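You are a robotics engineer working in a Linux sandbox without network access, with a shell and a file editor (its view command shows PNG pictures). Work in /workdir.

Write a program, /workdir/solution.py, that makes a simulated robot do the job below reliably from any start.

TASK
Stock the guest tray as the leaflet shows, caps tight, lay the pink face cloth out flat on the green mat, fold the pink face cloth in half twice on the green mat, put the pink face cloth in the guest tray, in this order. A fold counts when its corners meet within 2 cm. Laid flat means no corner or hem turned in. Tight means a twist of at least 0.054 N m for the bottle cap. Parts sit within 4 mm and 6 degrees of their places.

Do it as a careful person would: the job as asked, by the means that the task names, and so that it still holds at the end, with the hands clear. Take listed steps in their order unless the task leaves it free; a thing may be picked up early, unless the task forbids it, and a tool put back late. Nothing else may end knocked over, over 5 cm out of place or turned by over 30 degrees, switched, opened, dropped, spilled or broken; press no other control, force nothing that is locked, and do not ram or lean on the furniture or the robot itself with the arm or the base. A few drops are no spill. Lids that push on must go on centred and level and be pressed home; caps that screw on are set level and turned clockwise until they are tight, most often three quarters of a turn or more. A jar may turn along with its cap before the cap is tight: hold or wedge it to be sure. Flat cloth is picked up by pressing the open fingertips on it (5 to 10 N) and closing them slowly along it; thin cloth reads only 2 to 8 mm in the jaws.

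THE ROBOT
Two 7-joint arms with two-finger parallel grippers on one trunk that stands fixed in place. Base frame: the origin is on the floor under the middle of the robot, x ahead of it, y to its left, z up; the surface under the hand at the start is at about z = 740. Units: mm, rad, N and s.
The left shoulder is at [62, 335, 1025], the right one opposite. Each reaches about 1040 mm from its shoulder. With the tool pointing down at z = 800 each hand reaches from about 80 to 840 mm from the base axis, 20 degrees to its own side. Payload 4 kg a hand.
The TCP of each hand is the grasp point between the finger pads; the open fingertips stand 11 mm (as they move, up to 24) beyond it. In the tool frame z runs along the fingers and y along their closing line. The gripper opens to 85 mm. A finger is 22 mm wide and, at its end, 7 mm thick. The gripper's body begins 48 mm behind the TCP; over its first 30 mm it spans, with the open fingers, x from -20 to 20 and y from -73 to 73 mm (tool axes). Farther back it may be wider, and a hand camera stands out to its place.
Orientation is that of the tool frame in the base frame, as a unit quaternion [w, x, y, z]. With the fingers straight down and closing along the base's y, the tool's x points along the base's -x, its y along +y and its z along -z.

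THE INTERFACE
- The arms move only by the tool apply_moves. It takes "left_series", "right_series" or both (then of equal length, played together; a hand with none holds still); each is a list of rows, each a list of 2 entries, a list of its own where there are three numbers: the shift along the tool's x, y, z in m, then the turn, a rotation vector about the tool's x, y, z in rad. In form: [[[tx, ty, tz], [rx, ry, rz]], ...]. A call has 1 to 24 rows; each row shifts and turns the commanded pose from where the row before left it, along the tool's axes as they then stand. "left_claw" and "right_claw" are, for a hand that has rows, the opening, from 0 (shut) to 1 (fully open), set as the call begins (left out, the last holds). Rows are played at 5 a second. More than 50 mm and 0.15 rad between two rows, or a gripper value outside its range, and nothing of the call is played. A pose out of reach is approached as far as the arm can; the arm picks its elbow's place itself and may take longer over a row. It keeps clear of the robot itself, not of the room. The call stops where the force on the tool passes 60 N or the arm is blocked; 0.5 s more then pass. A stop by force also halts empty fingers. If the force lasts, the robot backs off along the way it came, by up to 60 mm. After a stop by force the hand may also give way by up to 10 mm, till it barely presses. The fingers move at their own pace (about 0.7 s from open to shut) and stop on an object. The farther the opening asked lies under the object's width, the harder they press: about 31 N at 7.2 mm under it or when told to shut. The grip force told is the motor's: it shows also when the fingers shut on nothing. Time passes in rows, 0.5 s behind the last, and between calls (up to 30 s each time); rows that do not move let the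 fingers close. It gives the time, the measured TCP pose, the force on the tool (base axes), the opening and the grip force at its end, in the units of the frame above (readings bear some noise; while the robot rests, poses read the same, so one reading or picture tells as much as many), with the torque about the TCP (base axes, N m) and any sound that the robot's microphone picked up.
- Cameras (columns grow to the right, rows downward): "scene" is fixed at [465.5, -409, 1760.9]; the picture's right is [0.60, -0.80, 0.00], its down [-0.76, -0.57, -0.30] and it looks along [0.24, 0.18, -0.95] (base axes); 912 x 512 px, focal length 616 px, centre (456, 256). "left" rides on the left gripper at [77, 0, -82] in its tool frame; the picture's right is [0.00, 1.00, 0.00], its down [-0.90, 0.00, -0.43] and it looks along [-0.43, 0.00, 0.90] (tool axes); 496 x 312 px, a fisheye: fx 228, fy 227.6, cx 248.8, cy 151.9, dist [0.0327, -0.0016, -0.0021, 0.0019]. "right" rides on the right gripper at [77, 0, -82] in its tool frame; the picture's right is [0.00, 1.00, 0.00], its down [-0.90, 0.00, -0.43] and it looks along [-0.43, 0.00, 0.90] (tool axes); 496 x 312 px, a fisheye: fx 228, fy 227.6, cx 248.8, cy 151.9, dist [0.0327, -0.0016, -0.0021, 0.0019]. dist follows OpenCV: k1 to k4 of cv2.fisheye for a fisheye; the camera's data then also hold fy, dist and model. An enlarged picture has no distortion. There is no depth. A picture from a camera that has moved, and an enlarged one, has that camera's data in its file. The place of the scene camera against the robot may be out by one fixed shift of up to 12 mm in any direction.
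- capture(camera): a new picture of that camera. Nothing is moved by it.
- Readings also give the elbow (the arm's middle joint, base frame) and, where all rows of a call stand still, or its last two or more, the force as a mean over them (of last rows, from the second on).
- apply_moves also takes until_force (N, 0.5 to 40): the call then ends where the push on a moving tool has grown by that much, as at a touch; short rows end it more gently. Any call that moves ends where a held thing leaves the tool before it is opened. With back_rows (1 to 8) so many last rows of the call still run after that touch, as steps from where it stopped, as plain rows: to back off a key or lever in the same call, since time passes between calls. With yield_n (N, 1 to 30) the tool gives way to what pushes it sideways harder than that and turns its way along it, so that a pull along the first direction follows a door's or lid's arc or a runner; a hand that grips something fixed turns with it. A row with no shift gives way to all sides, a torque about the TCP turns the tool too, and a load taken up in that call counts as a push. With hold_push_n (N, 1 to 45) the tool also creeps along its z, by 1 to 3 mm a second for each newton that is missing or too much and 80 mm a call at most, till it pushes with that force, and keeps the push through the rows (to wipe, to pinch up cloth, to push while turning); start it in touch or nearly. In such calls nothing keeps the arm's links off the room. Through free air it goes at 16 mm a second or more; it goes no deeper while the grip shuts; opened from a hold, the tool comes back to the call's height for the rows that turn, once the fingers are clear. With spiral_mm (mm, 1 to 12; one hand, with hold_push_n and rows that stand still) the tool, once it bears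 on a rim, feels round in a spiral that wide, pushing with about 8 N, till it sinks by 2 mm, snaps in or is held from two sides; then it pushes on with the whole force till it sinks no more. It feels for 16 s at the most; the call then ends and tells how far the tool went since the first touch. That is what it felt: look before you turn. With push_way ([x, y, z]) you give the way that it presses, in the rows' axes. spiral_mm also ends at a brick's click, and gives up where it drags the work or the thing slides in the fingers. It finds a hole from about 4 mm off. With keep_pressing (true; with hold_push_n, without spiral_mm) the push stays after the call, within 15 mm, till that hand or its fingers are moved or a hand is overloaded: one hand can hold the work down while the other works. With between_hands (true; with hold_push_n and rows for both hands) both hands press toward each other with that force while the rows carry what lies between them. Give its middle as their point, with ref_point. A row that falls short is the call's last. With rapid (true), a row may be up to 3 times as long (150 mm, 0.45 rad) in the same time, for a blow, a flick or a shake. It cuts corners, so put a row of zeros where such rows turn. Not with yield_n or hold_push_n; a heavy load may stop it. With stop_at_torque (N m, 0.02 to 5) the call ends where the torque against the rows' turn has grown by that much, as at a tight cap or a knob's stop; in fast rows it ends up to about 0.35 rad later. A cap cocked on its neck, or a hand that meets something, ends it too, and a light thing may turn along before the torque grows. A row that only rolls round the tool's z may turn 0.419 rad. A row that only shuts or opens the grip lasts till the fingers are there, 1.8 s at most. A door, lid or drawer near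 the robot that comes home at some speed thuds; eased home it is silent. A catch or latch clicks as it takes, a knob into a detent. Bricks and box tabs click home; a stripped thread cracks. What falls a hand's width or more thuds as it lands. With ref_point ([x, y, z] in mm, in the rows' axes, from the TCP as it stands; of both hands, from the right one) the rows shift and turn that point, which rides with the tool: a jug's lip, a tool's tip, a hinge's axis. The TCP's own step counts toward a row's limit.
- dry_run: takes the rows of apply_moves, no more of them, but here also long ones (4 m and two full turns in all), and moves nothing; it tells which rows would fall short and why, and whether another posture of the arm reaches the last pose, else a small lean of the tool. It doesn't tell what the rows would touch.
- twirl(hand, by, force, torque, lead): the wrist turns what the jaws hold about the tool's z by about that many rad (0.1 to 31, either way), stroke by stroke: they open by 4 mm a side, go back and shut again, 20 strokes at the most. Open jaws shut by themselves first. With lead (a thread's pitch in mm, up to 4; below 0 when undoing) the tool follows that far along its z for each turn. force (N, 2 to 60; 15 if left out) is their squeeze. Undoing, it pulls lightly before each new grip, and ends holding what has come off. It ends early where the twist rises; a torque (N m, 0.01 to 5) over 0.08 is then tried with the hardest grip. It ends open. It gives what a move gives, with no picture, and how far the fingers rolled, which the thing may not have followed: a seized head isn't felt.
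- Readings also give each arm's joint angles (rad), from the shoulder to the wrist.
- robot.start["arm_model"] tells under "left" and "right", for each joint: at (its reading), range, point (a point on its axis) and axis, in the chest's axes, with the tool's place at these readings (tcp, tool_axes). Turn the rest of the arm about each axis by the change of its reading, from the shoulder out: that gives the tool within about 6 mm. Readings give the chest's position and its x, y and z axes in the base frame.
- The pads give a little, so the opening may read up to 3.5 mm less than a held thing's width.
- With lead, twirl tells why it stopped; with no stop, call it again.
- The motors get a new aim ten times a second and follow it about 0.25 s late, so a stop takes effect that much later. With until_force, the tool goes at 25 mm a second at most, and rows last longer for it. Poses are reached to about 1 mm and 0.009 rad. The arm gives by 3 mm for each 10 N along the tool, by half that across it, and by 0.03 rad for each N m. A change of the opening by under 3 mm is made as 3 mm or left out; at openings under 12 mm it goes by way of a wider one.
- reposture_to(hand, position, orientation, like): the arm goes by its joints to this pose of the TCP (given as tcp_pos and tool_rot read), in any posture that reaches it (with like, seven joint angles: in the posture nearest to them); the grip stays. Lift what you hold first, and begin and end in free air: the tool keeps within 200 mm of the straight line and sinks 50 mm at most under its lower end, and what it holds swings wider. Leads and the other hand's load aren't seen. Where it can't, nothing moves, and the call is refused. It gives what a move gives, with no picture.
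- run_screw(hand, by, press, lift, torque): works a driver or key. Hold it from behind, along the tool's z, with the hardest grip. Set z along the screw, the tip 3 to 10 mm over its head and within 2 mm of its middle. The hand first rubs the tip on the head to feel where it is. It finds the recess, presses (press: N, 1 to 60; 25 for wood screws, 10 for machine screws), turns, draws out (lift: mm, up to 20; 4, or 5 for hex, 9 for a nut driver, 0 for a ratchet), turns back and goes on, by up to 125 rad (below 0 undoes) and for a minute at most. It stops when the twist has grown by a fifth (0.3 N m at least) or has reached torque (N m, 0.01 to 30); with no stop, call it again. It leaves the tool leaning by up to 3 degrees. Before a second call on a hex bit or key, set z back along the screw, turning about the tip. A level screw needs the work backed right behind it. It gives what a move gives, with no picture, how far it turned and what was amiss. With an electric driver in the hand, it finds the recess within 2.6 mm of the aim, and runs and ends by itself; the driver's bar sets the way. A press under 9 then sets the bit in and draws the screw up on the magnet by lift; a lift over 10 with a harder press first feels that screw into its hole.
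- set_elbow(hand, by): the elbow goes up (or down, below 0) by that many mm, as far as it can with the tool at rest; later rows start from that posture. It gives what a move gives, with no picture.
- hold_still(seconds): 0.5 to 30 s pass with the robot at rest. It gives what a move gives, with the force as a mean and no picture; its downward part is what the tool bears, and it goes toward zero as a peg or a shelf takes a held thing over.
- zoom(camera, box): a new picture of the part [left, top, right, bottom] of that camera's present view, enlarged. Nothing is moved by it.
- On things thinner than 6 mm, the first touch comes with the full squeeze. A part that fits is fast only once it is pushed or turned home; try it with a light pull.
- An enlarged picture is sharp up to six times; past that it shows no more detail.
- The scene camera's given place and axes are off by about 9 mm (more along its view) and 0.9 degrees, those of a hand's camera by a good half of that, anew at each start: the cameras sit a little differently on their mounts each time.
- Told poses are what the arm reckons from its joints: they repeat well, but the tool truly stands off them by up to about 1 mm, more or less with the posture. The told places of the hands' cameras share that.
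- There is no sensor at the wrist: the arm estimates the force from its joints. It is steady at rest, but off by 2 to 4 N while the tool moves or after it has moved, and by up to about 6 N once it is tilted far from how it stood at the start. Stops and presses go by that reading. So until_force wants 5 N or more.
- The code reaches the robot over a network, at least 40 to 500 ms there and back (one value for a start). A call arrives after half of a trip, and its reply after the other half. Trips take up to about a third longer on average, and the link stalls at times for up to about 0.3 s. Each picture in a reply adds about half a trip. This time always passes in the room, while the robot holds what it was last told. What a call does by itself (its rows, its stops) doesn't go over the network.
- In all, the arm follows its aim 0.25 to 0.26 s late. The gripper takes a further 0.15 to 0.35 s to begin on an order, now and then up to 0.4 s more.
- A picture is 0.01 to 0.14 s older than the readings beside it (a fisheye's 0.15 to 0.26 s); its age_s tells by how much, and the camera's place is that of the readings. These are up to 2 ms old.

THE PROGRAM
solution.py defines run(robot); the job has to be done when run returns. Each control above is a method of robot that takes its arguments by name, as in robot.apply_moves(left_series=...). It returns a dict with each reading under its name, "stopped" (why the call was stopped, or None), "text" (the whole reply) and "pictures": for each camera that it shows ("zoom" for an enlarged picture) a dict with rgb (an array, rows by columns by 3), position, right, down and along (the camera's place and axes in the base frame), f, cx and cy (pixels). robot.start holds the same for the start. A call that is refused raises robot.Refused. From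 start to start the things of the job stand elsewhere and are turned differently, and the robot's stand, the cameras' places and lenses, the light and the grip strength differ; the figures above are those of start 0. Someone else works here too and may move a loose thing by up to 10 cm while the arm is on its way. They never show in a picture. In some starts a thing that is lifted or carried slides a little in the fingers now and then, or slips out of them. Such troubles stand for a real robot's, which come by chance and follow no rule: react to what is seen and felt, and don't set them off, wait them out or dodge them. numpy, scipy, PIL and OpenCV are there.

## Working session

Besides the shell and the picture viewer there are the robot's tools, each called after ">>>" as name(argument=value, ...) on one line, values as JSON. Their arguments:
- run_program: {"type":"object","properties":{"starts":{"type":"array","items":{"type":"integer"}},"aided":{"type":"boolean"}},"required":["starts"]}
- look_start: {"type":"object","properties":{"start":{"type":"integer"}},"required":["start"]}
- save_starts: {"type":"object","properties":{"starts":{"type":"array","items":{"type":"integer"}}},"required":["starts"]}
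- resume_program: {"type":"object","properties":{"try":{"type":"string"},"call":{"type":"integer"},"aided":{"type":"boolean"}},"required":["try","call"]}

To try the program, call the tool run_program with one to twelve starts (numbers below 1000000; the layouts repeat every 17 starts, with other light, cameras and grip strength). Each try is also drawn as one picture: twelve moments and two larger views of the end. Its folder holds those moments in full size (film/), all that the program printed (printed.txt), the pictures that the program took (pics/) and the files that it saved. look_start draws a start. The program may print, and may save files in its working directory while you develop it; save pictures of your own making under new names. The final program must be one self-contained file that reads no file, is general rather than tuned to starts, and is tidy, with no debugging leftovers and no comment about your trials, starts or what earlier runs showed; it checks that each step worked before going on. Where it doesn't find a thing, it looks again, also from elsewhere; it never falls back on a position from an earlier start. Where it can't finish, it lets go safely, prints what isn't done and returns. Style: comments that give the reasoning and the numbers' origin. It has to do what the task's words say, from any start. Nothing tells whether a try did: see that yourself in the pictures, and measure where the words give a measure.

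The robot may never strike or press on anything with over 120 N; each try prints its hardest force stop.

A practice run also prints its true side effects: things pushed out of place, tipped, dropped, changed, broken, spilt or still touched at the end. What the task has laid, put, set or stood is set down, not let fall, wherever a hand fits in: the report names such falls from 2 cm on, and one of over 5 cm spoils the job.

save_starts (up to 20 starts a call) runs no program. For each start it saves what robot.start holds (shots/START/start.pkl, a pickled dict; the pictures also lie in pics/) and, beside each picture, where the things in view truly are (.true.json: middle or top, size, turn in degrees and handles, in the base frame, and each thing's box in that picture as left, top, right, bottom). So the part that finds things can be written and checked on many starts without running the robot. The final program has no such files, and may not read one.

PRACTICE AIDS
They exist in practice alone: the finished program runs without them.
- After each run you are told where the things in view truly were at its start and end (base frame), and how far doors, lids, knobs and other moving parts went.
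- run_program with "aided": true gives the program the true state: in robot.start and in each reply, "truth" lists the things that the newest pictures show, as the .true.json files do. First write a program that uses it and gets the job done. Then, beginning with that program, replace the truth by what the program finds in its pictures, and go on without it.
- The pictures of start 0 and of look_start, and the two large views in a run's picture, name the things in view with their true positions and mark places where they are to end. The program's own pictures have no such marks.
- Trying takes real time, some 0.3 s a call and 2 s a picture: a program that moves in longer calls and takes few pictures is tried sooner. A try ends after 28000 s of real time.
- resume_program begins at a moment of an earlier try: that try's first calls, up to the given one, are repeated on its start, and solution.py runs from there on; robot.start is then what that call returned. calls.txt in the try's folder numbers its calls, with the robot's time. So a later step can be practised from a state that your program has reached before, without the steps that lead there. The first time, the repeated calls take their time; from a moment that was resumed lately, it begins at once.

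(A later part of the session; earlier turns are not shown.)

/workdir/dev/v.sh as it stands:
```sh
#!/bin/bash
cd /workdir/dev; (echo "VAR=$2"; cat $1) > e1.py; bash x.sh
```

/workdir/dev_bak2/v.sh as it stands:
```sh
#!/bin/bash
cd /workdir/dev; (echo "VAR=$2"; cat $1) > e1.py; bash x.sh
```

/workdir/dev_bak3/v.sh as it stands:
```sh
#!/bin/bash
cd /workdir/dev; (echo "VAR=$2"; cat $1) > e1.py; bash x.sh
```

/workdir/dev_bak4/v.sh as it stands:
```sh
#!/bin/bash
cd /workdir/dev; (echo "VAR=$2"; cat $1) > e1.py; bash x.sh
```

```bash
cd /workdir; cat dev/m3_room.py dev/m2c_shape.py; cat dev/e_lay.py dev/off.py
```

```text
# ---------------------------------------------------------------- the room

MAT = (360.0, 330.0)    # its depth and width, measured in pictures
HALF = 138.5            # half the side of the flat cloth's outline, measured in pictures


class Room:
    """What stands round the work, and how far a hand keeps from it."""

    def __init__(self):
        self.wall = None        # (normal into the side wall, offset)
        self.brink = None       # the same for the counter's near edge
        self.leaflet = None     # (normal into it, offset, how far its foot reaches to the right)
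        self.mat = None         # four (normal, offset): far, left, near and right side
        self.bed = None         # where the flat cloth's middle is to lie
        self.hems = None        # where the folded cloth's corners are to lie
        self.tray = None
        self.heap = None        # the cloth's outline
        self.standing = []      # (xy, radius, top) of the tray's parts

    def read_counter(self, view):
        """Finds the side wall and the near edge as the borders of the counter's wood."""
        plan = Plan(view, self.tray.middle, 420.0, TABLE, 3.0)
        beyond = self.tray.outside(plan.grid)
        plain = plan.lit & (np.abs(plan.rosy) < 0.13)
        wood = np.percentile(plan.warm[plain & (beyond > 15) & (beyond < 80)], 65)
        # Walls and floor are some 0.3 less warm than the wood.
        counter = plan.tidy(plain & (cv2.blur(plan.warm, (3, 3)) > wood - 0.13), 15)
        labels = ndimage.label(counter)[0]
        points = plan.grid[labels == np.bincount(labels[counter]).argmax()]
        self.wall, self.brink = border(points, -90, 15), border(points, 180, 15)
        draw(plan, 'counter', [[n * o + perp(n) * k for k in (-1500, 1500)] for n, o in (self.wall, self.brink)] + [self.tray.corners()])  #DEV

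    def read_mat(self, views, around):
        """Finds the mat's sides, and the leaflet's foot in the second view. Tells whether that worked."""
        plans = [Plan(view, around, 380.0, TABLE, 2.0) for view in views]
        plan = plans[1]
        patches = plan.outlines(np.any([p.tidy(p.green(), 15) for p in plans], 0), 30000)
        if not patches:
            return False
        # The leaflet may cover the far side and the tray the right one, so the size gives those.
        left = border(patches[0], 90, 30)
        turn = heading(left[0])
        near, far = border(patches[0], turn + 90, 0), border(patches[0], turn - 90, 0)
        if not 315 < near[1] + far[1] < MAT[0] + 20:
            return False
        self.mat = [(-near[0], MAT[0] - near[1]), left, near, (-left[0], MAT[1] - left[1])]
        middle = self.mat_middle()
        ahead, aside = np.moveaxis((plan.grid - middle) @ spin(turn - 90), -1, 0)
        green = plan.green()
        # Paper is 0.3 less warm than wood and 0.1 warmer than the mat, without its green.
        white = plan.tidy(plan.lit & ~green & (plan.rosy > -0.13) & (plan.rosy < 0.13)
                          & (plan.warm < np.median(plan.warm[green]) + 0.26)
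                          & (plan.grey > 1.2 * np.median(plan.grey[green])) & (ahead > 60), 7)
        labels = ndimage.label(white)[0]
        before = white & (np.abs(aside) < 200) & (ahead < 330)
        self.leaflet = None
        if before.sum() > 500:
            sheet = labels == np.bincount(labels[before]).argmax()
            normal, offset = border(plan.grid[sheet & before], turn + 90, 30)
            foot = plan.grid[sheet & (plan.grid @ normal > offset - 10)]
            self.leaflet = (-normal, -offset, np.max(foot @ perp(normal)))
        draw(plan, 'mat', [[n * o + perp(n) * k for k in (-1500, 1500)] for n, o in self.mat] + ([[self.leaflet[0] * self.leaflet[1] - perp(self.leaflet[0]) * (self.leaflet[2] - k) for k in (0, 400)]] if self.leaflet else []))  #DEV
        return True

    def mat_middle(self):
        return sum(normal * offset for normal, offset in self.mat) / 2

    def find_bed(self):
        """Where the flat cloth's middle is to lie: on the mat, away from the tray and the leaflet."""
        ahead, left = self.mat[0][0], self.mat[1][0]
        for forward in range(-3, -36, -3):
            middle = self.mat_middle() + forward * ahead + 3 * left
            hem = middle + (HALF + 5) * ahead + np.linspace(-HALF, HALF, 9)[:, None] * left
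            if self.gaps(at_level(hem, TABLE), np.zeros(9), [p for p, _, _ in self.standing]).min() > 14:
                break
        return middle

    def find_hems(self):
        """Where the folded cloth's corners are to lie: as far off as the right hand can stow it from.

        It takes hold 59 right of them and 23 inside the far hems, tilted by 15 degrees; 6 are spare.
        """
        ahead, left = self.mat[0][0], self.mat[1][0]
        for back in range(0, 175, 5):
            corner = self.bed + (HALF - back) * ahead + HALF * left
            if reachable('right', pose(corner - 17 * ahead - 59 * left, TABLE + 7, 0.0, -15 * ahead)):
                break
        return corner

    def gaps(self, centres, radii, but=()):
        """The free room round each ball; parts that stand at the places in but are left out."""
        free = np.full(len(radii), 500.0)
        xy, z = centres[:, :2], centres[:, 2]
        if self.wall:
            free = np.minimum(free, self.wall[1] - xy @ self.wall[0])
        if self.leaflet:
            # A panel 300 long that leans back by 28 degrees; 24 is on the safe side.
            normal, offset, end = self.leaflet
            side = np.column_stack([xy @ normal - offset, z - TABLE])
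            up = np.clip(side @ way(66), 0, 300)
            over = np.maximum(-xy @ perp(normal) - end, 0)
            behind = (side @ way(-24) > 0) & (over == 0) & (z < TABLE + 280)
            away = np.hypot(np.linalg.norm(side - up[:, None] * way(66), axis=1), over)
            free = np.minimum(free, np.where(behind, -away, away))
        for place, radius, top in self.standing:
            if all(dist(place, spot) > 12 for spot in but):
                beside = np.linalg.norm(xy - place, axis=1) - radius
                free = np.minimum(free, np.hypot(np.maximum(beside, 0), np.maximum(z - top, 0)))
        return free - radii

    def hand_gaps(self, p, opening, but=()):
        centres, radii = hand_balls(p, opening)
        free = self.gaps(centres, radii, but)
        # The fingers may go down to the counter; the rest of the hand stays over the tray's rim.
        return np.where(radii > 20, np.minimum(free, centres[:, 2] - radii - RIM), free)

    def rim_gaps(self, p, opening):
        """The free room between each ball of a hand and the tray's rim or its block of wells."""
        centres, radii = hand_balls(p, opening)
        beyond = self.tray.outside(centres[:, :2])
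        within = np.minimum(-5 - beyond, self.tray.local(centres[:, :2])[:, 0] + 55)
        return np.hypot(np.maximum(np.maximum(beyond, within), 0), np.maximum(centres[:, 2] - RIM, 0)) - radii

    def clearance(self, p, opening=40.0, but=()):
        return float(self.hand_gaps(p, opening, but).min())


class Worker:
    """The robot at the counter: looks about and moves its hands clear of the room."""

    OVER = TABLE + 125      # fingertips travel above the capped bottles, which end near 83

    def __init__(self, robot):
        self.arms = Arms(robot)
        self.eyes = Eyes(self.arms)
        self.room = Room()

    def route(self, hand, goal, opening, but=()):
        """Waypoints to the goal: up, across and down, by way of the open middle if need be."""
        here = self.arms.aim[hand]
        if dist(here[:2], goal[:2]) < 15 and abs(here[3] - goal[3]) < 10:
            return [goal]
        first, last = (leaned(hand, shifted(p, z=max(0.0, self.OVER - p[2]))) for p in (here, goal))
        side = SHOULDER[hand][1] * 0.8 + (self.room.tray.middle[1] + 400 if hand == 'right' else 0) / 2
        hub = [pose((470.0, side), self.OVER + 60, p[3]) for p in (here, goal)]
        other = self.arms.aim['left' if hand == 'right' else 'right']
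        choices = []
        for way_round in ([], [(hub[0] + hub[1]) / 2], hub):
            knots = [first, *way_round, last]
            least = min(min(self.room.clearance(p, opening, but), hand_gap(p, other, opening) - 10)
                        for a, b in zip(knots[:-1], knots[1:]) for p in np.linspace(a, b, 12)[1:-1])
            choices.append((min(least, 15.0), -len(way_round), knots + [goal]))
            if least >= 15:
                break
        return max(choices, key=lambda c: c[:2])[2]

    def travel(self, hand, goal, opening=None, speed=260.0, but=()):
        wide = max(self.arms.width(hand), opening or 0.0)
        for _ in range(4):
            cut = self.arms.go(hand, self.route(hand, goal, wide, but), speed, opening)
            if not cut or dist(self.arms.measured(hand)[:3], goal[:3]) < 8:
                return
            self.arms.call('set_elbow', hand=hand, by=150)
        raise Trouble(f'the {hand} hand did not get through ({cut})')

    def settle(self, hand, goal):
        """Takes out the last millimetre by which a move misses its aim."""
        for _ in range(3):
            self.arms.resync(hand)
            if dist(self.arms.aim[hand][:3], goal[:3]) < 0.35:
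                break
            self.arms.play({hand: [goal, goal]})

    def park(self, hand):
        """Takes a hand to its own side, out of the other's way and out of its pictures."""
        xy = (330.0, 290.0) if hand == 'left' else (330.0, self.room.mat_middle()[1] - 270)
        self.travel(hand, pose(xy, TABLE + 230, arm_heading(hand, xy)))

    def unwind(self):
        """Brings the right shoulder out of its mirrored posture, in which it cannot reach far right."""
        arms = self.arms
        if arms.now['right_joint angles'][1] < 0:
            p = pose((450.0, -350.0), TABLE + 290, 0.0)
            arms.go('right', shifted(arms.aim['right'], z=max(p[2] - arms.aim['right'][2], 0)))
            x, y, z, w = Rotation.from_matrix(axes(p)).as_quat()
            try:    # the angles are those of the usual posture at this pose
                arms.call('reposture_to', hand='right', position=tcp(p).tolist(), orientation=[w, x, y, z],
                          like=[0.5, 0.3, 0.6, 1.6, -0.2, 1.3, 0.0])
            except arms.robot.Refused:
                return
            arms.aim['right'] = p
            arms.resync('right')

    def stance(self, wishes, opening, swivel=None):
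        """Leans the hands from the wished poses as far as reach and room ask.

        Returns the poses and how many mm they still lack. For a pinch both fingertips must touch:
        then the hands lean only across their closing lines, and may swivel by about this much.
        """
        def posed(x):
            poses = {}
            for (hand, p), (first, second) in zip(wishes.items(), x.reshape(-1, 2)):
                if swivel:
                    lean = spin(second) @ p[4:] + first * way(p[3] + second)
                    poses[hand] = touching(pose(p, p[2], p[3] + second, lean), opening)
                else:
                    poses[hand] = pose(p, p[2], p[3], p[4:] + (first, second))
            return poses

        def lacks(poses):
            parts = []
            if len(poses) == 2:
                left, right = poses['left'], poses['right']
                parts.append([32 - hand_gap(left, right, opening), 170 - arm_gap(left, right)])
            for hand, p in poses.items():
                parts += [[stretch(hand, p) - REACH[1], REACH[0] - stretch(hand, p), dist(p[4:], 0) - 42,
                           abs(p[3] - arm_heading(hand, p)) - 150],
                          10 - self.room.hand_gaps(p, opening), -self.room.rim_gaps(p, opening)]
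            return np.maximum(np.concatenate(parts), 0)

        weights = np.tile([0.1, 3 / swivel if swivel else 0.1], len(wishes))
        fit = least_squares(lambda x: np.append(lacks(posed(x)), weights * x), np.zeros(len(weights)),
                            x_scale=10.0, ftol=1e-2, max_nfev=25)
        return posed(fit.x), float(lacks(posed(fit.x)).max())

    def yaws(self, hand, xy, line, period=180.0):
        """The yaws along this line that the wrist can take here, the easiest first."""
        ahead = arm_heading(hand, xy)
        options = [ahead + wrap(line - ahead, period) + k * period for k in range(-12, 13)]
        return sorted((y for y in options if abs(y - ahead) <= 150), key=lambda y: abs(y - ahead))

    def look_down(self, xy, half, height, lean=14.0, yaw=0.0):
        """A picture by the right hand from as nearly straight above as it can get, enlarged to this radius.

        The camera looks 25.5 degrees inward of the fingers, and its view is free from 13 degrees
        below that axis to 38 above; a lean of 14 puts the point in the middle of the free part.
        """
        for back in range(0, 400, 25):
            spot = xy - back * unit(xy - (300.0, -150.0))
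            p = vantage(spot, height, yaw, lean + np.degrees(np.arctan2((xy - spot) @ way(yaw), height)))
            if reachable('right', p) and self.room.clearance(p, 85.0) > 20 and arm_gap(self.arms.aim['left'], p) > 220:
                break
        self.travel('right', p, opening=85)
        self.arms.stay(['right'])       # pictures are a quarter second older than the readings
        return self.eyes.close_up('right', xy, half, TABLE) if half else self.eyes.capture('right')

    def over_tray(self, yaw, height, half=170.0, aside=(0.0, 0.0)):
        """An enlarged picture of the tray; with the hand upright the camera sees below its tips."""
        xy = self.room.tray.middle + aside
        p = pose(xy, TABLE + height, yaw)
        p[:2] -= self.room.wall[0] * max(0.0, 25 - self.room.clearance(p, 85.0))
        self.travel('right', p, opening=85)
        self.arms.stay(['right'])
        return self.eyes.close_up('right', xy, half, RIM)

    def survey(self):
        """Finds the tray, the wall, the mat and the leaflet, and calibrates the right camera."""
        work = np.array([520.0, -300.0])    # the middle of what the right hand reaches
        self.arms.stay(HANDS, opening=85)
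        views = [self.eyes.capture('right')]
        for spot in (None, (450.0, -300.0), (450.0, -100.0), (600.0, -250.0)):
            if spot:
                self.arms.go('right', leaned('right', pose(spot, TABLE + 330, self.arms.aim['right'][3])))
                views.append(self.eyes.capture('right'))
            self.room.tray, score = find_tray(views[-1], work)
            if score > 0.5:
                self.room.read_counter(views[-1])
                self.arms.wall = self.room.wall
                self.park('left')
                self.unwind()
                if self.calibrate():
                    break
        else:
            raise Trouble('the tray is not to be seen')
        self.over_tray(arm_heading('right', self.room.tray.middle), 300)
        views = [self.eyes.capture('right')]
< truncated lines 280-288 >
...one)
                return
        raise Trouble('the green mat is not to be seen')

    def calibrate(self):
        """Fixes the camera's mount from the parts' top discs and the wells, seen from four sides.

        An error of the mount turns with the hand and the things do not, which tells them apart.
        """
        room, ahead = self.room, arm_heading('right', self.room.tray.middle)
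        views = [self.over_tray(ahead + turn, height)
                 for turn, height in ((-150, 220), (-75, 160), (15, 220), (105, 160))]
        sightings, marks = [], []       # (view, mark, pixel) and each mark's (x, y, level)
        for i, view in enumerate(views):
            for kind in PARTS:
                level = FLOOR + PARTS[kind][1]
                for xy in find_parts(view, kind, room.tray.middle, 170.0):
                    known = [k for k, m in enumerate(marks) if m[2] == level and dist(m[:2], xy) < 30]
                    if not known:
                        marks.append([*xy, level])
                    sightings.append((i, known[0] if known else len(marks) - 1, view.pixel([*xy, level])))
        levels = np.array(marks)[:, 2] if marks else []

        def misses(x):
            cameras = [View(view.picture, x[:6]) for view in views]
            spots = x[6:].reshape(-1, 2)
            # The mount is within about 6 mm and half a degree; sightings are good to 0.25 mm.
            return np.concatenate([cameras[i].ground(pixel, levels[k]) - spots[k] for i, k, pixel in sightings]
                                  + [x[:3] / 24, x[3:6] / 2])

        if len(sightings) < 9:
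            return False
        fit = least_squares(misses, np.append(np.zeros(6), np.array(marks)[:, :2]), loss='soft_l1', f_scale=0.3)
        fit = least_squares(misses, fit.x, loss='cauchy', f_scale=0.3)
        self.eyes.fix['right'] = fit.x[:6]
        log('fix', np.round(fit.x[:6] * 10), len(sightings), float(np.median(np.abs(fit.fun))))  #DEV
        return any(self.place_tray(View(view.picture, fit.x[:6]), True) for view in views[::-1])

    def place_tray(self, view, by_wells=False):
        """Brings the tray's pose up to date from a close picture. Tells whether that worked."""
        old = self.room.tray
        tray, agree = fit_rim(view, old)
        if agree < 0.6:
            tray, score = find_tray(view, old.middle, 260.0)
            if score < 0.45:
                return False
            tray, agree = fit_rim(view, Tray(tray.middle, old.yaw + wrap(tray.yaw - old.yaw, 180)))
            if agree < 0.5:
                return False
        if by_wells:
            # The wells tell which end is which.
            ends = [Tray(tray.middle, tray.yaw + turn) for turn in (0, 180)]
            counts = [sum(find_circle(view, end.well(kind), BLOCK, WELLS[kind][1], 4.0) is not None
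                          for kind in WELLS) for end in ends]
            if max(counts) < 2 or counts[0] == counts[1]:
                return False
            tray = ends[int(np.argmax(counts))]
        self.room.tray = tray
        log('tray', tray.middle, tray.yaw, agree, [(t['centre'], t['yaw']) for t in TRUTH.get('guest tray', [])])  #DEV
        return True


# ---------------------------------------------------------------- the cloth in pictures

def fit_line(points, toward):
    """A point on the line through the points, and its direction, which runs about this way."""
    middle = points.mean(0)
    along = np.linalg.svd(points - middle, full_matrices=False)[2][0]
    return middle, along * np.sign(along @ toward)


def crossing(first, second):
    (p, u), (q, v) = first, second
    return p + u * ((q - p) @ perp(v)) / (u @ perp(v) + 1e-9)


class Corner:
    """A sharp point of the outline, and how likely it is one of the cloth's own corners."""

    def __init__(self, outline, at):
        self.at = at
        sides = [outline[(at + sign * np.arange(5, 50)) % len(outline)] for sign in (1, -1)]
        lines = [fit_line(side[:25], side[24] - side[0]) for side in sides]
        bend = max(np.std(side @ perp(fit_line(side, side[-1] - side[0])[1])) for side in sides)
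        self.angle = (heading(lines[1][1]) - heading(lines[0][1])) % 360
        self.inward = heading(lines[0][1]) + self.angle / 2
        blunt = dist(crossing(*lines), outline[at])
        self.xy = crossing(*lines) if blunt < 6 else outline[at]
        # An own corner is square and sharp, between straight hems; where folds meet it is round.
        flaws = ((self.angle - 92) / 30, max(blunt - 2.5, 0) / 1.8, max(bend - 0.5, 0) / 1.2)
        self.merit = max(float(np.exp(-np.sum(np.square(flaws)))), 0.02)

    def spot(self, inside):
        """Where to pinch: this far inside both hems."""
        return self.xy + way(self.inward) * inside * min(1 / np.sin(np.radians(self.angle / 2)), 2.0)


class Shape:
    """The cloth as one picture shows it."""

    def __init__(self, plan, outline):
        self.plan, self.outline, self.area = plan, evened(outline), area(outline)
        moments = cv2.moments(outline.astype(np.float32))
        self.middle = np.array([moments['m10'], moments['m01']]) / moments['m00']

    def thickest(self):
        """The point that lies deepest within the outline; the middle of a bent heap may be bare."""
        spots = self.middle + np.stack(np.meshgrid(*[np.arange(-80.0, 81, 8)] * 2), -1).reshape(-1, 2)
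        ring = self.outline.astype(np.float32)
        return max(spots, key=lambda spot: cv2.pointPolygonTest(ring, tuple(spot), True))

    def corners(self):
        ring, angle = self.outline, 0
        for k in (10, 20):
            on, back = np.roll(ring, -k, 0) - ring, np.roll(ring, k, 0) - ring
            angle = angle + np.degrees(np.arctan2(*back.T[::-1]) - np.arctan2(*on.T[::-1])) % 360 / 2
        sharp = (angle == ndimage.minimum_filter1d(angle, 31, mode='wrap')) & (angle < 135)
        return [Corner(ring, at) for at in np.flatnonzero(sharp)]

    def hems(self):
        """Pairs of corners, anticlockwise, that may be the ends of one hem: (merit, first, second)."""
        corners, count, found = self.corners(), len(self.outline), []
        for first in corners:
            for second in corners:
                length, span = (second.at - first.at) % count, dist(first.xy, second.xy)
                if 130 < span < 2 * HALF + 12:
                    # A hem that waves up and down looks short; one that is hidden in part, long.
                    miss = (length - 2 * HALF) / (45 if length < 2 * HALF else 70)
                    between = sum(1 - 0.6 * c.angle / 135 for c in corners if 0 < (c.at - first.at) % count < length)
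                    fit = max(np.exp(-miss ** 2 - between), 0.1 * span / (2 * HALF))
                    found.append((first.merit * second.merit * fit, first, second))
        return sorted(found, key=lambda hem: -hem[0])

    def box(self, ahead):
        """The four-sided figure that fits best: near right, far right, far left and near left."""
        turn = cv2.minAreaRect(self.outline.astype(np.float32))[2]
        turn, lines = ahead + wrap(turn - ahead, 90), []
        for normal in way(turn + np.array([180, 270, 0, 90])).T:
            out, along = self.outline @ normal, self.outline @ perp(normal)
            side = self.outline[(out > out.max() - 35) & (along > along.min() + 20) & (along < along.max() - 20)]
            for slack in (12, 5, 3):
                line = fit_line(side, perp(normal))
                miss = np.abs((side - line[0]) @ perp(line[1]))
                side = side[miss <= max(slack, np.median(miss))]
            lines.append(line)
        return np.array([crossing(lines[i], lines[(i + 1) % 4]) for i in range(4)])

    def dents(self, box):
        """How far the outline strays from the box, at its worst."""
        edges = np.vstack(np.linspace(box, np.roll(box, -1, 0), 60))
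        apart = np.linalg.norm(edges[:, None] - self.outline[::2], axis=2)
        return float(max(apart.min(0).max(), apart.min(1).max()))


def side_lengths(box):
    """Those of the right, far, left and near side."""
    return np.linalg.norm(np.roll(box, -1, 0) - box, axis=1)
def rev2(robot):
    import pickle, base64, types
    sts = pickle.loads(base64.b64decode(STATES))
    st = min(sts, key=lambda s: abs(s['clock'] - robot.start['clock']))
    w = Folder(robot); a = w.arms
    w.room.__dict__.update({k: (Tray(v[1], v[2]) if isinstance(v, tuple) and isinstance(v[0], str) else v) for k, v in st['room'].items()})
    w.eyes.fix, a.wall, w.seated, w.capped, w.done = st['fix'], w.room.wall, set(WELLS), set(BOTTLES), {'stock', 'flat', 'fold'}
    w.eyes.capture('right'); t = TRUTH['guest tray'][0]; tray = w.room.tray = Tray(t['centre'][:2], t['yaw'])
    w.room.standing = [(tray.well(k), PARTS[k][0] / 2, CAP_ON + 17 if k in BOTTLES else FLOOR + 24) for k in WELLS]
    LIMIT[0] = robot.start['clock'] + 400
    log('revived', st['clock'], robot.start['clock'])
    return w, Shape(types.SimpleNamespace(z=st['z']), st['outline'])
def st(w, tag, side=None, cam='right', at=None):
    a = w.arms; m = a.measured('right')
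    if tag in P.get('skip', ('hang',)): return
    a.stay(['right'], **({'hold_push_n': 4} if tag in ('pressed', 'open') else {}))
    ims = [cv2.resize(w.eyes.capture('right').rgb[40:312, 90:410], (400, 340))]
    c = true_corners()
    if P.get('placed'):
        at = np.append(m[:2] + 30 * side, m[2] - 10) if at is None else at
        lens = w.eyes.lens('left'); u = lens.pixel(at); k = 228 * 85 / dist(at, lens.place)
        box = [int(np.clip(u[0] - 1.3 * k, 0, 460)), int(np.clip(u[1] - k, 0, 280)), int(np.clip(u[0] + 1.3 * k, 30, 496)), int(np.clip(u[1] + k, 30, 312))]
        r = a.robot.zoom(camera='left', box=box); ims.append(cv2.resize(r['pictures']['zoom']['rgb'], (440, 340)))
        if not c.any(): note_truth(r); c = true_corners()
    im = np.ascontiguousarray(np.hstack(ims)); _n[0] += 1
    cv2.putText(im, tag, (3, 20), 0, .6, (255, 255, 255), 1); cv2.imwrite(f'v{_n[0]:03d}_snap.png', im[..., ::-1])
    if not c.any(): c = spy(w)
    if not ORD: ORD[:] = list(np.argsort(c[:, 2]))
    c = c[ORD]; F = np.column_stack([side, -perp(side)]); d = np.linalg.norm(c[:, None, :2] - c[:, :2], axis=2)
    ref = c[1:, :2].mean(0)
    log('X', tag.ljust(8), 'side/lead', np.round((c[:, :2] - ref) @ F).astype(int).tolist(), 'z', (c[:, 2] - 740).astype(int).tolist(), 'spread', round(d.max()), 'w', a.width('right'), 'from tip', np.round((ref - m[:2]) @ F).astype(int).tolist(), round(m[2] - 740), np.round(m[4:] @ F).tolist())
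def stow(self, shape):
    arms, tray, box = self.arms, self.room.tray, shape.box(self.ahead())
    box = np.roll(box, P.get('roll', 0), 0)
    along = unit(box[2] - box[1]); inward = perp(along)
    EDGE[4] = P.get('edge', EDGE[4])
    if not self.take_edge(shape, {'right': ((box[1] + box[2]) / 2 + P.get('aside', 10) * along, heading(along))}, inward, 4):
        return
    st(self, 'shut', along)
    first = arms.aim['right'].copy()
    aside, options = (first[:2] - shape.middle) @ along, []
    for yaw in self.yaws('right', tray.middle, tray.yaw, 90.0):
        lead, side = way(yaw - 90), way(yaw)
        wishes = [{'right': pose(tray.at(INSIDE) + (aside + out) * side + forward * lead, FLOOR + z, yaw,
                                 (first[4:] @ along) * side - tilt * lead)}
                  for forward, z, tilt, out in P.get('path', ((-75, 190, 0, 0), (-75, 145, 5, 0), (-42, 85, 12, 0), (5, 30, 15, 0), (23, 12, 15, 0)))]
        last = shifted(wishes[-1]['right'], 18 * lead)
        poses, lack = self.stance({'right': last}, 50.0)
        cost = 10 * (lack + self.stance(wishes[1], 15.0)[1]) + 4 * dist(poses['right'][4:], last[4:])
        options.append((cost + abs(yaw - first[3]) / 30 + 20 * (lead @ way(tray.yaw) > 0.5), lead, wishes))
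    _, lead, wishes = min(options, key=lambda option: option[0]); side = perp(lead)
    log('X stow', [(round(o[0]), round(wrap(heading(o[1]) - tray.yaw))) for o in options], 'lead', heading(lead), 'first', first[3:])
    self.follow([{'right': pose(first[:2] + forward * inward, TABLE + z, first[3], first[4:] * share)}
                 for forward, z, share in ((10, 45, 1), (70, 155, 1), (70, 195, 0.7))] + wishes[:1])
    arms.stay(['right'], 3)
    if P.get('left'):
        goal = tray.at(INSIDE); to = unit(goal - (330, 150))
        arms.go('left', pose(goal - 230 * to, TABLE + 110, heading(to), 55 * to), opening=85); P['placed'] = 1
    st(self, 'hang', side)
    if P.get('steps'):
        for i, wish in enumerate(wishes[1:]): self.follow([wish], 100); st(self, f'way{i}', side)
    else:
        self.follow(wishes[1:], 100); st(self, 'laid', side)
    press = P.get('press', 4); opt = {'hold_push_n': press} if press else {}; wide = P.get('wide', 50.0)
    if press: arms.stay(['right'], 2, **opt)
    for i, width in enumerate(np.linspace(arms.width('right'), wide, 4)[1:]):
        step = (width - arms.width('right')) * P.get('share', 0.5) * lead - P.get('drag', 0) / 3 * side
        arms.play({'right': [shifted(arms.aim['right'], step / 2), shifted(arms.aim['right'], step)] if P.get('drag') else [shifted(arms.aim['right'], step)] * 2}, width, **opt)
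        if P.get('fine'): st(self, 'open' if press else 'o', side)
    if not P.get('fine'): st(self, 'open' if press else 'o', side)
    if P.get('post'):
        arms.go('right', shifted(arms.aim['right'], -P['post'][0] * side + P['post'][1] * lead), 40, hold_push_n=P.get('postn', 4))
        st(self, 'pressed', side)
    self.let_go(['right'], wide, P.get('away', 6) * lead)
    st(self, 'end', side, at=np.append(tray.at(INSIDE), FLOOR + 10))
def run(robot):
    global P; P = VAR
    w, shape = rev2(robot); log('X var', VAR)
    st(w, 'before', way(90))
    stow(w, shape)
# offline helpers: the dev build with saved pictures
import json,glob,cv2,numpy as np,types,os,pickle,sys
src=''.join(open('/workdir/dev/'+f+'.py').read() for f in 'm1_motion m2_vision m2b_find m2c_shape m3_room m4_stock m5_cloth m6_run m9_dev'.split())
exec(src)
def log(*a): print(*[np.round(x,1).tolist() if isinstance(x,np.ndarray) else (round(x,2) if isinstance(x,float) else x) for x in a])
def draw(*a,**k): pass
def keep(*a,**k): pass
def pic(f):
    d=json.load(open(f[:-4]+'.json')); d['rgb']=cv2.imread(f)[...,::-1].copy()
    for k in ('position','right','down','along'): d[k]=np.array(d[k],float)
    return d
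def pics(run): return sorted(glob.glob(f'/workdir/runs/{run}/pics/*.png'),key=lambda f:int(os.path.basename(f).split('_')[0]))
def surveyed(run):
    fs=[f for f in pics(run) if not os.path.basename(f).startswith('000_')]
    w=Folder.__new__(Folder); w.room=Room()
    class A:
        aim={'right':pose((0,0),0,0)}
        def stay(s,*a,**k): pass
        def go(s,*a,**k): pass
    w.arms=A(); w.eyes=Eyes(w.arms)
    nxt=lambda *a,**k: View(pic(fs.pop(0)),w.eyes.fix['right'])
    w.eyes.capture=nxt; w.over_tray=nxt; w.look_down=nxt; w.park=lambda h:None; w.unwind=lambda:None
    w.survey(); return w
```

```bash
cd /workdir; sed -n 272,292p dev/m3_room.py; cat dev/m4_stock.py
```

```text
                self.park('left')
                self.unwind()
                if self.calibrate():
                    break
        else:
            raise Trouble('the tray is not to be seen')
        self.over_tray(arm_heading('right', self.room.tray.middle), 300)
        views = [self.eyes.capture('right')]
        self.room.read_counter(views[0])
        self.arms.wall = self.room.wall
        for spot in ((620.0, -140.0), (520.0, -100.0), (620.0, -280.0)):
            views.append(self.look_down(np.array(spot), None, 470.0, 36.0, arm_heading('right', spot)))
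            if self.room.read_mat(views, np.array([620.0, -140.0])):
                self.room.bed = self.room.find_bed()
                self.room.hems = self.room.find_hems()
                plan = Plan(views[1], self.room.mat_middle() - (0, 150), 450.0, TABLE + 5, 2.0)
                self.room.heap = next(iter(plan.outlines(plan.pink(), 3000)), None)
                return
        raise Trouble('the green mat is not to be seen')

    def calibrate(self):


# ---------------------------------------------------------------- stocking the tray

BOTTLES = ('lotion', 'shampoo')     # the lotion stands in the shampoo's way to its well
# How far above a part's foot the shut fingertips go: clear of the tray's rim at the wells,
# and on a cap clear of the bottle's shoulder.
GRIP_AT = {'shampoo': 27.0, 'lotion': 27.0, 'soap': 12.0, 'cap': 4.0}
CAP_ON = FLOOR + 64.5               # the foot of a cap that rests on its neck, as felt
CAP_OPENING = 34.0                  # frees a cap, and lets the fingers turn beside the other bottle


class Stocker(Worker):
    """Everything that the right hand does at the tray."""

    def __init__(self, robot):
        super().__init__(robot)
        self.done = set()       # the task's steps that are behind us
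        self.seated, self.capped = set(), set()
        self.loose = {}         # kind: [(xy, level of its foot)]
        self.tray_home = None   # where the tray stood before it was first moved

    def overview(self, turn=0.0, height=180.0):
        """Brings the tray and its loose parts up to date, and returns the view."""
        room = self.room
        for _ in range(5):
            old = room.tray
            view = self.over_tray(arm_heading('right', old.middle) + turn, height, height - 10)
            if not self.place_tray(view):
                turn = wrap(turn + 50, 200)
                self.over_tray(arm_heading('right', old.middle) + turn, 300)
                tray, score = find_tray(self.eyes.capture('right'), old.middle)
                if score > 0.45:
                    room.tray = Tray(tray.middle, old.yaw + wrap(tray.yaw - old.yaw, 180))
            elif dist(old.middle, room.tray.middle) < 25:
                break
        else:
            raise Trouble('the tray is no longer to be seen')
        tray = room.tray
        room.standing = [(tray.well(kind), PARTS[kind][0] / 2, CAP_ON + 17 if kind in self.capped
                          else FLOOR + PARTS[kind][1]) for kind in self.seated]
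        for kind, (width, tall, _) in PARTS.items():
            self.loose[kind] = []
            for xy in [] if kind in self.seated else find_parts(view, kind, tray.middle, height - 10):
                foot = FLOOR if tray.outside(xy) < 0 else TABLE
                xy = view.lifted(xy, FLOOR + tall, foot + tall)
                if all(dist(xy, other) > radius + 8 for other, radius, _ in room.standing):
                    self.loose[kind].append((xy, foot))
                    room.standing.append((xy, width / 2, foot + tall))
        log({k: [tray.local(p).round().tolist() for p, _ in v] for k, v in self.loose.items() if v})  #DEV
        return view

    def locate(self, kind):
        """A loose part of this kind, sought from ever higher and from other sides."""
        for turn, height in ((0, 180), (90, 200), (-90, 270), (45, 330)):
            self.overview(turn, height)
            if self.loose[kind]:
                return self.loose[kind][0]
        return None

    # ---- moving the tray

    def nearest_stand(self, fits):
        """Of the poses that fit and that the tray can slide to, the nearest to its first one, or None."""
        room, now = self.room, self.room.tray
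        heap = room.heap[::5] if room.heap is not None else np.zeros((1, 2))
        pile = min(20.0, now.outside(heap).min())
        wall = min(6.0, room.wall[1] - (now.corners() @ room.wall[0]).max())
        brink = min(12.0, room.brink[1] - (now.corners() @ room.brink[0]).max())

        def free(tray):
            corners = tray.corners()
            return ((corners @ room.wall[0]).max() <= room.wall[1] - wall + 0.5
                    and (corners @ room.brink[0]).max() <= room.brink[1] - brink + 0.5
                    and tray.outside(heap).min() >= pile - 0.5)

        shifts = np.arange(-240.0, 241, 10)
        moves = np.array([(x, y, turn) for x in shifts for y in shifts for turn in range(-48, 49, 8)])
        home = self.tray_home or now
        away = (np.linalg.norm(now.middle + moves[:, :2] - home.middle, axis=1)
                + 1.5 * np.abs(wrap(now.yaw + moves[:, 2] - home.yaw)))
        for x, y, turn in moves[np.argsort(away)]:
            way_there = [Tray(now.middle + share * np.array([x, y]), now.yaw + share * turn)
                         for share in (1.0, 0.7, 0.35)]
            if free(way_there[0]) and fits(way_there[0]) and all(map(free, way_there[1:])):
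                return way_there[0]
        return None

    def fits_stocking(self, tray, spare=0.0):
        """The wrist must turn right round over both bottles; the camera stands out by 106."""
        normal, offset = self.room.wall
        wells = [tray.well(kind) for kind in WELLS]
        return (all(offset - xy @ normal > 118 + spare for xy in wells[:2])
                and offset - wells[2] @ normal > 80 + spare
                and all(295 + spare < dist(xy, SHOULDER['right'][:2]) < 680 for xy in wells))

    def fits_folding(self, tray, spare=0.0):
        """The tray must keep off the flat cloth, and its bottles off the hands that fold it."""
        bed = self.room.bed
        frame = spin(heading(self.room.mat[0][0]))
        nearest = (self.room.hems - bed) @ frame[:, 0] - 2 * HALF

        def off_cloth(points):
            off = (points - bed) @ frame
            return np.linalg.norm(off - np.clip(off, (nearest, -HALF), HALF), axis=1).min()

        corners = tray.corners()
        rim = np.vstack(np.linspace(corners, np.roll(corners, 1, 0), 14))
        return (off_cloth(rim) > 22 + spare
                and off_cloth(np.array([tray.well(kind) for kind in BOTTLES])) > 85 + spare)

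    def make_room(self, fits):
        """Slides the tray as little as will make it fit."""
        for _ in range(3):
            if fits(self.room.tray):
                return
            goal = self.nearest_stand(lambda tray: fits(tray, 8.0))
            if goal is None:
                break
            self.tray_home = self.tray_home or self.room.tray
            self.slide_tray(goal)
        if not fits(self.room.tray, -12.0):
            raise Trouble('the tray could not be moved out of the way')

    def slide_tray(self, goal):
        """Pinches the rim where the hand has most room and draws the tray along."""
        arms, room, tray = self.arms, self.room, self.room.tray
        turn = wrap(goal.yaw - tray.yaw)
        log('slide', goal.middle - tray.middle, turn)  #DEV
        spots = [((x, side * (TRAY_HALF[1] - 2.5)), 0) for x in range(-30, 101, 13) for side in (-1, 1)]
        spots += [((TRAY_HALF[0] - 2.5, y), 90) for y in range(-60, 61, 15)]
        parts = [place for place, _, _ in room.standing]
        best = (-np.inf, None, None)
        for spot, along in spots:
            for yaw in self.yaws('right', tray.at(spot), tray.yaw + along):
                first, last = pose(tray.at(spot), FLOOR + 4, yaw), pose(goal.at(spot), FLOOR + 4, yaw + turn)
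                if reachable('right', first) and reachable('right', last):
                    free = min(room.clearance(first, 24.0), room.clearance(last, 24.0, parts), 14.0)
                    # Drawn along a line through its middle, the tray twists least in the fingers.
                    lever = abs(perp(unit(goal.middle - tray.middle)) @ (first[:2] - tray.middle))
                    best = max(best, (free - 0.03 * lever, first, last), key=lambda b: b[0])
        _, first, last = best
        if first is None:
            raise Trouble('there is no room to take hold of the tray')
        self.travel('right', shifted(first, z=30), opening=24)
        touched = arms.go('right', first, 25, until_force=8)
        if not touched:
            arms.stay(['right'], opening=0)
            if 2 < arms.width('right') < 10:        # the rim is 5 thick
                arms.go('right', last, 50)
            arms.stay(['right'], opening=24)
        arms.go('right', shifted(arms.aim['right'], z=self.OVER - FLOOR), 150)
        shift = dist(arms.aim['right'][:2], last[:2])
        room.tray = goal if shift < 5 else tray
        self.overview()

    def restore_tray(self):
        """Slides the tray back if it was moved, as far as the folded cloth leaves room."""
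        for _ in range(2):
            home, tray = self.tray_home or self.room.tray, self.room.tray
            shift, turn = home.middle - 4 * self.room.wall[0] - tray.middle, wrap(home.yaw - tray.yaw)
            stands = [Tray(tray.middle + share * shift, tray.yaw + share * turn) for share in np.linspace(1, 0, 11)]
            goal = next((stand for stand in stands if stand.outside(self.room.heap).min() > 35), tray)
            if dist(goal.middle, tray.middle) < 20 and abs(goal.yaw - tray.yaw) < 10:
                return
            self.slide_tray(goal)

    # ---- the parts

    def hover(self, xy, top, yaw, opening):
        """A close picture of the spot between the open fingers, from just over it."""
        self.travel('right', pose(xy - 25 * way(yaw), max(top + 25, CAP_ON + 25), yaw), opening=opening)
        self.arms.stay(['right'])
        return self.eyes.close_up('right', xy, 38.0, top)

    def sight(self, kind, xy, foot, yaw):
        width, tall, _ = PARTS[kind]
        view = self.hover(xy, foot + tall, yaw, width + 15)
        found = [p for p in find_parts(view, kind, xy, 34.0, foot + tall) if dist(p, xy) < 12]
        log(' sight', kind, found[0] - xy if found else None)  #DEV
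        return found[0] if found else None

    def finger_room(self, p, opening):
        """The gap between the fingertips' corners and the tray's rim or its block of wells."""
        corners = [(x, side * (opening / 2 + y)) for x in (-11, 11) for y in (0, 7) for side in (-1, 1)]
        points, tray = p[:2] + np.array(corners) @ spin(p[3]).T, self.room.tray
        if p[2] > RIM + 2:
            return 50.0
        if tray.outside(p[:2]) > 0:
            return tray.outside(points).min()
        return min(-5 - tray.outside(points).max(), tray.local(points)[:, 0].min() + 55)

    def grip_yaw(self, kind, xy, foot, goal):
        """A yaw with room both to take the part and to put it down unturned."""
        room, opening = self.room, PARTS[kind][0] + 15

        def merit(yaw):
            first, last = pose(xy, foot + GRIP_AT[kind], yaw), pose(goal, goal[2] + GRIP_AT[kind], yaw)
            if not (reachable('right', first) and reachable('right', last)):
                return -1000.0
            free = min(room.clearance(first, opening, [xy]), self.finger_room(first, opening),
                       room.clearance(last, opening - 6, [xy, goal[:2]]), 6.0)
            across = abs(wrap(yaw - room.tray.yaw - 90, 180))   # across the row of wells is best
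            return free - 0.02 * across - 0.002 * abs(yaw - arm_heading('right', xy))

        return max(self.yaws('right', xy, room.tray.yaw + 90, 15.0), key=merit)

    def take(self, kind, xy, foot, yaw):
        """Looks once more, then grips the part. Returns the hand's pose, or None."""
        arms, width = self.arms, PARTS[kind][0]
        xy = self.sight(kind, xy, foot, yaw)
        if xy is None:
            return None
        grip = pose(xy, foot + GRIP_AT[kind], yaw)
        level = foot + PARTS[kind][1] + 8
        arms.go('right', [pose(xy, arms.aim['right'][2] - 5, yaw), pose(xy, level, yaw)], 150)
        if not arms.go('right', grip, 25, until_force=8):
            self.settle('right', grip)
            arms.stay(['right'], opening=0)
            if self.holds(kind):
                return grip
        self.leave(width + 15)
        return None

    def holds(self, kind):
        return -4 < self.arms.width('right') - PARTS[kind][0] < 2

    def leave(self, opening):
        arms = self.arms
        arms.stay(['right'], opening=opening)
        arms.go('right', shifted(arms.aim['right'], z=max(CAP_ON + 30 - arms.aim['right'][2], 10)), 150)

    def carry(self, kind, first, last, rise):
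        """Takes a part to this far over its place, as low as the way allows: it may slip."""
        room, radius, but = self.room, PARTS[kind][0] / 2, [first[:2], last[:2]]
        rim = 0 if room.tray.outside(first[:2]) < 0 else RIM + 6 + GRIP_AT[kind]
        lowest = max(last[2] + rise, first[2] + 15, rim)
        for z in lowest + np.array([0, 6, 16, 30, 50, 80]):
            path = [shifted(p, z=z - p[2]) for p in (first, last)]
            line = np.linspace(*path, 25)
            load = room.gaps(line[:, :3] + (0, 0, radius - GRIP_AT[kind] - 6), np.full(25, radius), but)
            if load.min() > 1 and min(room.clearance(p, 2 * radius, but) for p in line) > 2:
                break
        over = shifted(last, z=rise)
        if self.arms.go('right', path + [over], 130):
            return False
        self.settle('right', over)
        return self.holds(kind)

    def lower(self, goal):
        """Lowers the part till it bears; feels for the way in if that is too early."""
        arms = self.arms
        arms.go('right', shifted(goal, z=-2.5), 10, until_force=6)
        if arms.measured('right')[2] > goal[2] + 3:
            arms.stay(['right'], 3, hold_push_n=8, spiral_mm=3)
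        log(' lowered', arms.measured('right') - goal)  #DEV
        return arms.measured('right')[2] < goal[2] + 3

    def put_back(self, kind, first):
        """Stands a part down again where it was taken."""
        arms = self.arms
        arms.go('right', shifted(arms.aim['right'], z=10), 60)
        if self.holds(kind) and self.carry(kind, arms.aim['right'].copy(), first, 15):
            arms.go('right', shifted(first, z=-2.5), 12, until_force=6)
        self.leave(PARTS[kind][0] + 15)

    def in_well(self, kind):
        well = self.room.tray.well(kind)
        for yaw in self.yaws('right', well, self.room.tray.yaw + 90, 90.0)[:2]:
            xy = self.sight(kind, well, FLOOR, yaw)
            if xy is not None and dist(xy, well) < 5:
                return xy
        return None

    def seat(self, kind):
        """Stands a bottle or the soap in its well."""
        room = self.room
        for _ in range(5):
            found = self.locate(kind)
            self.make_room(self.fits_stocking)
            if not found:
                break
            xy, foot = self.loose[kind][0] if self.loose[kind] else found
            well = room.tray.well(kind)
            if dist(xy, well) > 5:
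                yaw = self.grip_yaw(kind, xy, foot, at_level(well, FLOOR))
                well = find_well(self.hover(well, BLOCK, yaw, PARTS[kind][0] + 15), well, WELLS[kind][1], 6.0)
                first = None if well is None else self.take(kind, xy, foot, yaw)
                if first is None:
                    continue
                last = pose(well, FLOOR + GRIP_AT[kind], yaw)
                if not (self.carry(kind, first, last, 14) and self.lower(last)):
                    self.put_back(kind, first)
                    continue
                self.leave(PARTS[kind][0] + 8)
            if self.in_well(kind) is not None:
                self.seated.add(kind)
                return
        raise Trouble(f'the {kind} is not in its well')

    def square_soap(self):
        """Turns the soap in its well till its word runs along the tray, as it did when it came."""
        arms, tray, (width, tall, _) = self.arms, self.room.tray, PARTS['soap']
        well, opening, level = tray.well('soap'), width + 8, FLOOR + 14     # the open tips stay over the rim
        yaw = max(self.yaws('right', well, tray.yaw + 90),
                  key=lambda y: min(self.room.clearance(pose(well, level, y), opening, [well]), 6.0))
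        for _ in range(8):
            view = self.hover(well, FLOOR + tall, yaw, opening)
            found = find_parts(view, 'soap', well, 34.0)
            off = wrap(find_lettering(view, found[0]) - tray.yaw, 180) if found else 0.0
            log(' soap off', off)  #DEV
            if abs(off) < 3:
                return
            grip = pose(found[0], level, yaw + np.clip(off, -15, 15))       # the bottle beside it leaves this much room
            arms.go('right', [shifted(grip, z=arms.aim['right'][2] - 5 - level), shifted(grip, z=18)], 150)
            if not arms.go('right', grip, 25, until_force=8):
                self.settle('right', grip)
                arms.stay(['right'], opening=0)
                arms.go('right', pose(grip, level, yaw))
            self.leave(opening)
        print('The soap is in its well, but its word may lie askew.')

    def cap(self, kind):
        """Sets a cap on the bottle and screws it tight."""
        for _ in range(4):
            found = self.locate('cap')
            self.make_room(self.fits_stocking)
            if not found:
                break
            xy, foot = self.loose['cap'][0] if self.loose['cap'] else found
            well = self.room.tray.well(kind)
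            yaw = self.grip_yaw('cap', xy, foot, at_level(well, CAP_ON))
            neck = self.sight(kind, well, FLOOR, yaw)
            first = None if neck is None else self.take('cap', xy, foot, yaw)
            if first is None:
                continue
            last = pose(neck, CAP_ON + GRIP_AT['cap'], yaw)
            if not (self.carry('cap', first, last, 12) and self.lower(last)):
                self.put_back('cap', first)
                continue
            self.arms.stay(['right'], opening=CAP_OPENING)
            self.capped.add(kind)
            if self.tighten(kind, neck):
                return
            # A cap that did not go down has not caught the thread: it comes off for a new try.
            self.capped.discard(kind)
            held = self.take('cap', neck, CAP_ON, yaw)
            if held is not None:
                self.put_back('cap', first)
        raise Trouble(f'the cap of the {kind} is not on tight')

    def look_round(self, kind, xy):
        """Winds the wrist back over a capped bottle, looking from four sides.

        Returns the cap's place, the height of its top and the label's heading (or None), if it sees a cap.
        """
        arms, ahead = self.arms, arm_heading('right', xy)
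        arms.go('right', [shifted(arms.aim['right'], z=20), pose(xy, CAP_ON + 28, arms.aim['right'][3])], 120)
        views = []
        for turn in (-130, -40, 50, 140):
            arms.go('right', pose(xy, CAP_ON + 28, ahead + turn), opening=CAP_OPENING)
            arms.stay(['right'])
            views.append(self.eyes.close_up('right', xy, 42.0, FLOOR + 50))
        level = CAP_ON + 15
        seen = [(view, find_circle(view, xy, level, PARTS['cap'][2], 7.0)) for view in views]
        seen = [(view, spot) for view, spot in seen if spot is not None]
        if len(seen) < 3:       # from two sides, a bottle's shoulder may pass for a cap
            return None
        cap = least_squares(lambda c: np.concatenate([view.lifted(spot, level, c[2]) - c[:2] for view, spot in seen]),
                            [*xy, level], loss='soft_l1', f_scale=0.3).x
        # The bottle's axis as each view has it cancels most of what is left of the camera's error.
        label = find_label([(view, view.lifted(spot, level, CAP_ON + 13)) for view, spot in seen], kind)
        log(' inspect', len(seen), cap - (*xy, 0), label, [(t['yaw'], t['centre'][2], t['tilt']) for k, v in TRUTH.items() if 'bottle' in k for t in v if dist(t['centre'][:2], xy) < 9])  #DEV
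        return cap[:2], cap[2], label

    def inspect(self, kind, xy):
        """What look_round tells; if the cap is not there, the tray may have been moved and is sought anew."""
        state = self.look_round(kind, xy)
        if state is None:
            self.overview()
            self.make_room(self.fits_stocking)
            well = self.room.tray.well(kind)
            self.travel('right', pose(well, self.OVER, arm_heading('right', well)), CAP_OPENING)
            state = self.look_round(kind, well)
        return state

    def wring(self, xy, top):
        """Twists a cap by its top, under the shut fingertips. Tells whether the torque asked was felt.

        Unlike a grip, this can press with 25 N, which hold the bottle against 0.2 N m. The stop is
        set to over twice the 0.054 asked, since the reading rises by up to 0.05 in free air.
        """
        arms, stop = self.arms, None
        over = pose(xy, top + 8, arms.aim['right'][3])
        arms.stay(['right'], opening=0)
        arms.go('right', over, 80)
        self.settle('right', over)
        if arms.go('right', shifted(over, z=-13), 20, until_force=8):
            arms.stay(['right'], 5, hold_push_n=25, keep_pressing=True)
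            stop = arms.screw('right', 45.0, 25, step=2.5, stop_at_torque=0.12)
        log(' wring', stop, arms.aim['right'] - over)  #DEV
        return stop is not None and 'torque' in stop

    def tighten(self, kind, xy):
        """Screws the cap down and proves it tight. Tells whether it caught the thread.

        A press holds the bottle, whose foot takes some 0.008 N m for each newton. The tight cap then
        turns the bottle on till its label faces as in the leaflet.
        """
        arms, stroke = self.arms, 275.0     # what the wrist can turn in one go
        state, sunk, tight = self.inspect(kind, xy), False, False
        rest = state and state[1]
        for count in range(8):
            if state is None or (count == 3 and not sunk):
                break
            xy, top, label = state
            owed = 0 if label is None else (label - self.room.tray.yaw + 90) % 360
            if tight and not 3.5 < owed < 355:
                break
            grip = pose(xy, CAP_ON + 5.5 + top - rest, arms.aim['right'][3])
            arms.go('right', grip, 80)
            self.settle('right', grip)
            arms.stay(['right'], opening=0)
            # The cap slides through the fingers at about 0.7 times the grip force.
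            press = 5.0 if tight else float(np.clip(0.58 * arms.now['right_grip_force'], 11, 16))
            arms.stay(['right'], 4, hold_push_n=press, keep_pressing=True)
            arms.screw('right', min(owed - 1, stroke) if tight else stroke, press)
            arms.stay(['right'], opening=CAP_OPENING)
            state = self.inspect(kind, xy)
            sunk = sunk or (state is not None and state[1] < rest - 1.8)
            # While the thread runs, a stroke takes the cap down by 2.3.
            if sunk and not tight and state is not None and state[1] > top - 1.2:
                tight = self.wring(*state[:2])
                state = self.inspect(kind, state[0])
        if sunk and not tight:
            raise Trouble(f'the cap of the {kind} is on, but not known to be tight')
        return sunk

    def stock(self):
        for kind in BOTTLES:
            if kind not in self.seated:
                self.seat(kind)
        for kind in BOTTLES:
            if kind not in self.capped:
                self.cap(kind)
        self.seat('soap')
        self.square_soap()
        self.done.add('stock')

    def check_stock(self):
        """Makes sure that the capped bottles and the soap still stand in their wells."""
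        amiss, tray = set(WELLS), self.room.tray
        # The caps' tops are clearest with the camera over the wells' end.
        yaws = sorted(self.yaws('right', tray.middle, tray.yaw, 45.0), key=lambda y: abs(wrap(y - tray.yaw - 180)))
        for yaw in yaws[:4]:
            view = self.overview(yaw - arm_heading('right', tray.middle))
            for kind in WELLS:
                well = self.room.tray.well(kind)
                top, level = ('cap', CAP_ON + 15) if kind in BOTTLES else (kind, None)
                if any(dist(xy, well) < 5 for xy in find_parts(view, top, well, 30.0, level)):
                    amiss.discard(kind)
            log('amiss', amiss)  #DEV
            if not amiss:
                return
        self.done.discard('stock')
        if amiss != {'soap'}:
            raise Trouble(f'the {" and the ".join(sorted(amiss))} left its well')
        self.seated.discard('soap')
        self.seat('soap')
        self.square_soap()
        self.done.add('stock')
```

```bash
cd /workdir; bash dev/v.sh e_lay.py "dict(left=1,steps=0,roll=1,aside=0,skip=('hang','shut','open'),path=((-125,190,0,0),(-125,116,0,0),(-60,105,8,0),(-15,72,12,0),(20,32,15,0),(48,12,15,0),(16,10,15,0)))"; cat dev/lay.sh
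```

```text
built
#!/bin/bash
cd /workdir; d=$(ls -d runs/* | tail -${1:-1}); for x in $d; do echo $x; grep -E "^X|lacks" $x/log.txt | cut -c1-200; cat $x/printed.txt; done
python3 - $d <<'PY'
import glob,cv2,numpy as np,sys
ims=[cv2.imread(f) for f in sorted(glob.glob(sys.argv[-1]+'/v*_snap.png'))]
W=max(i.shape[1] for i in ims); ims=[np.pad(i,((0,0),(0,W-i.shape[1]),(0,0))) for i in ims]; n=1700//W
while len(ims)%n: ims.append(np.zeros_like(ims[0]))
cv2.imwrite('/tmp/a.png',np.vstack([np.hstack(ims[i:i+n]) for i in range(0,len(ims),n)]))
PY
```

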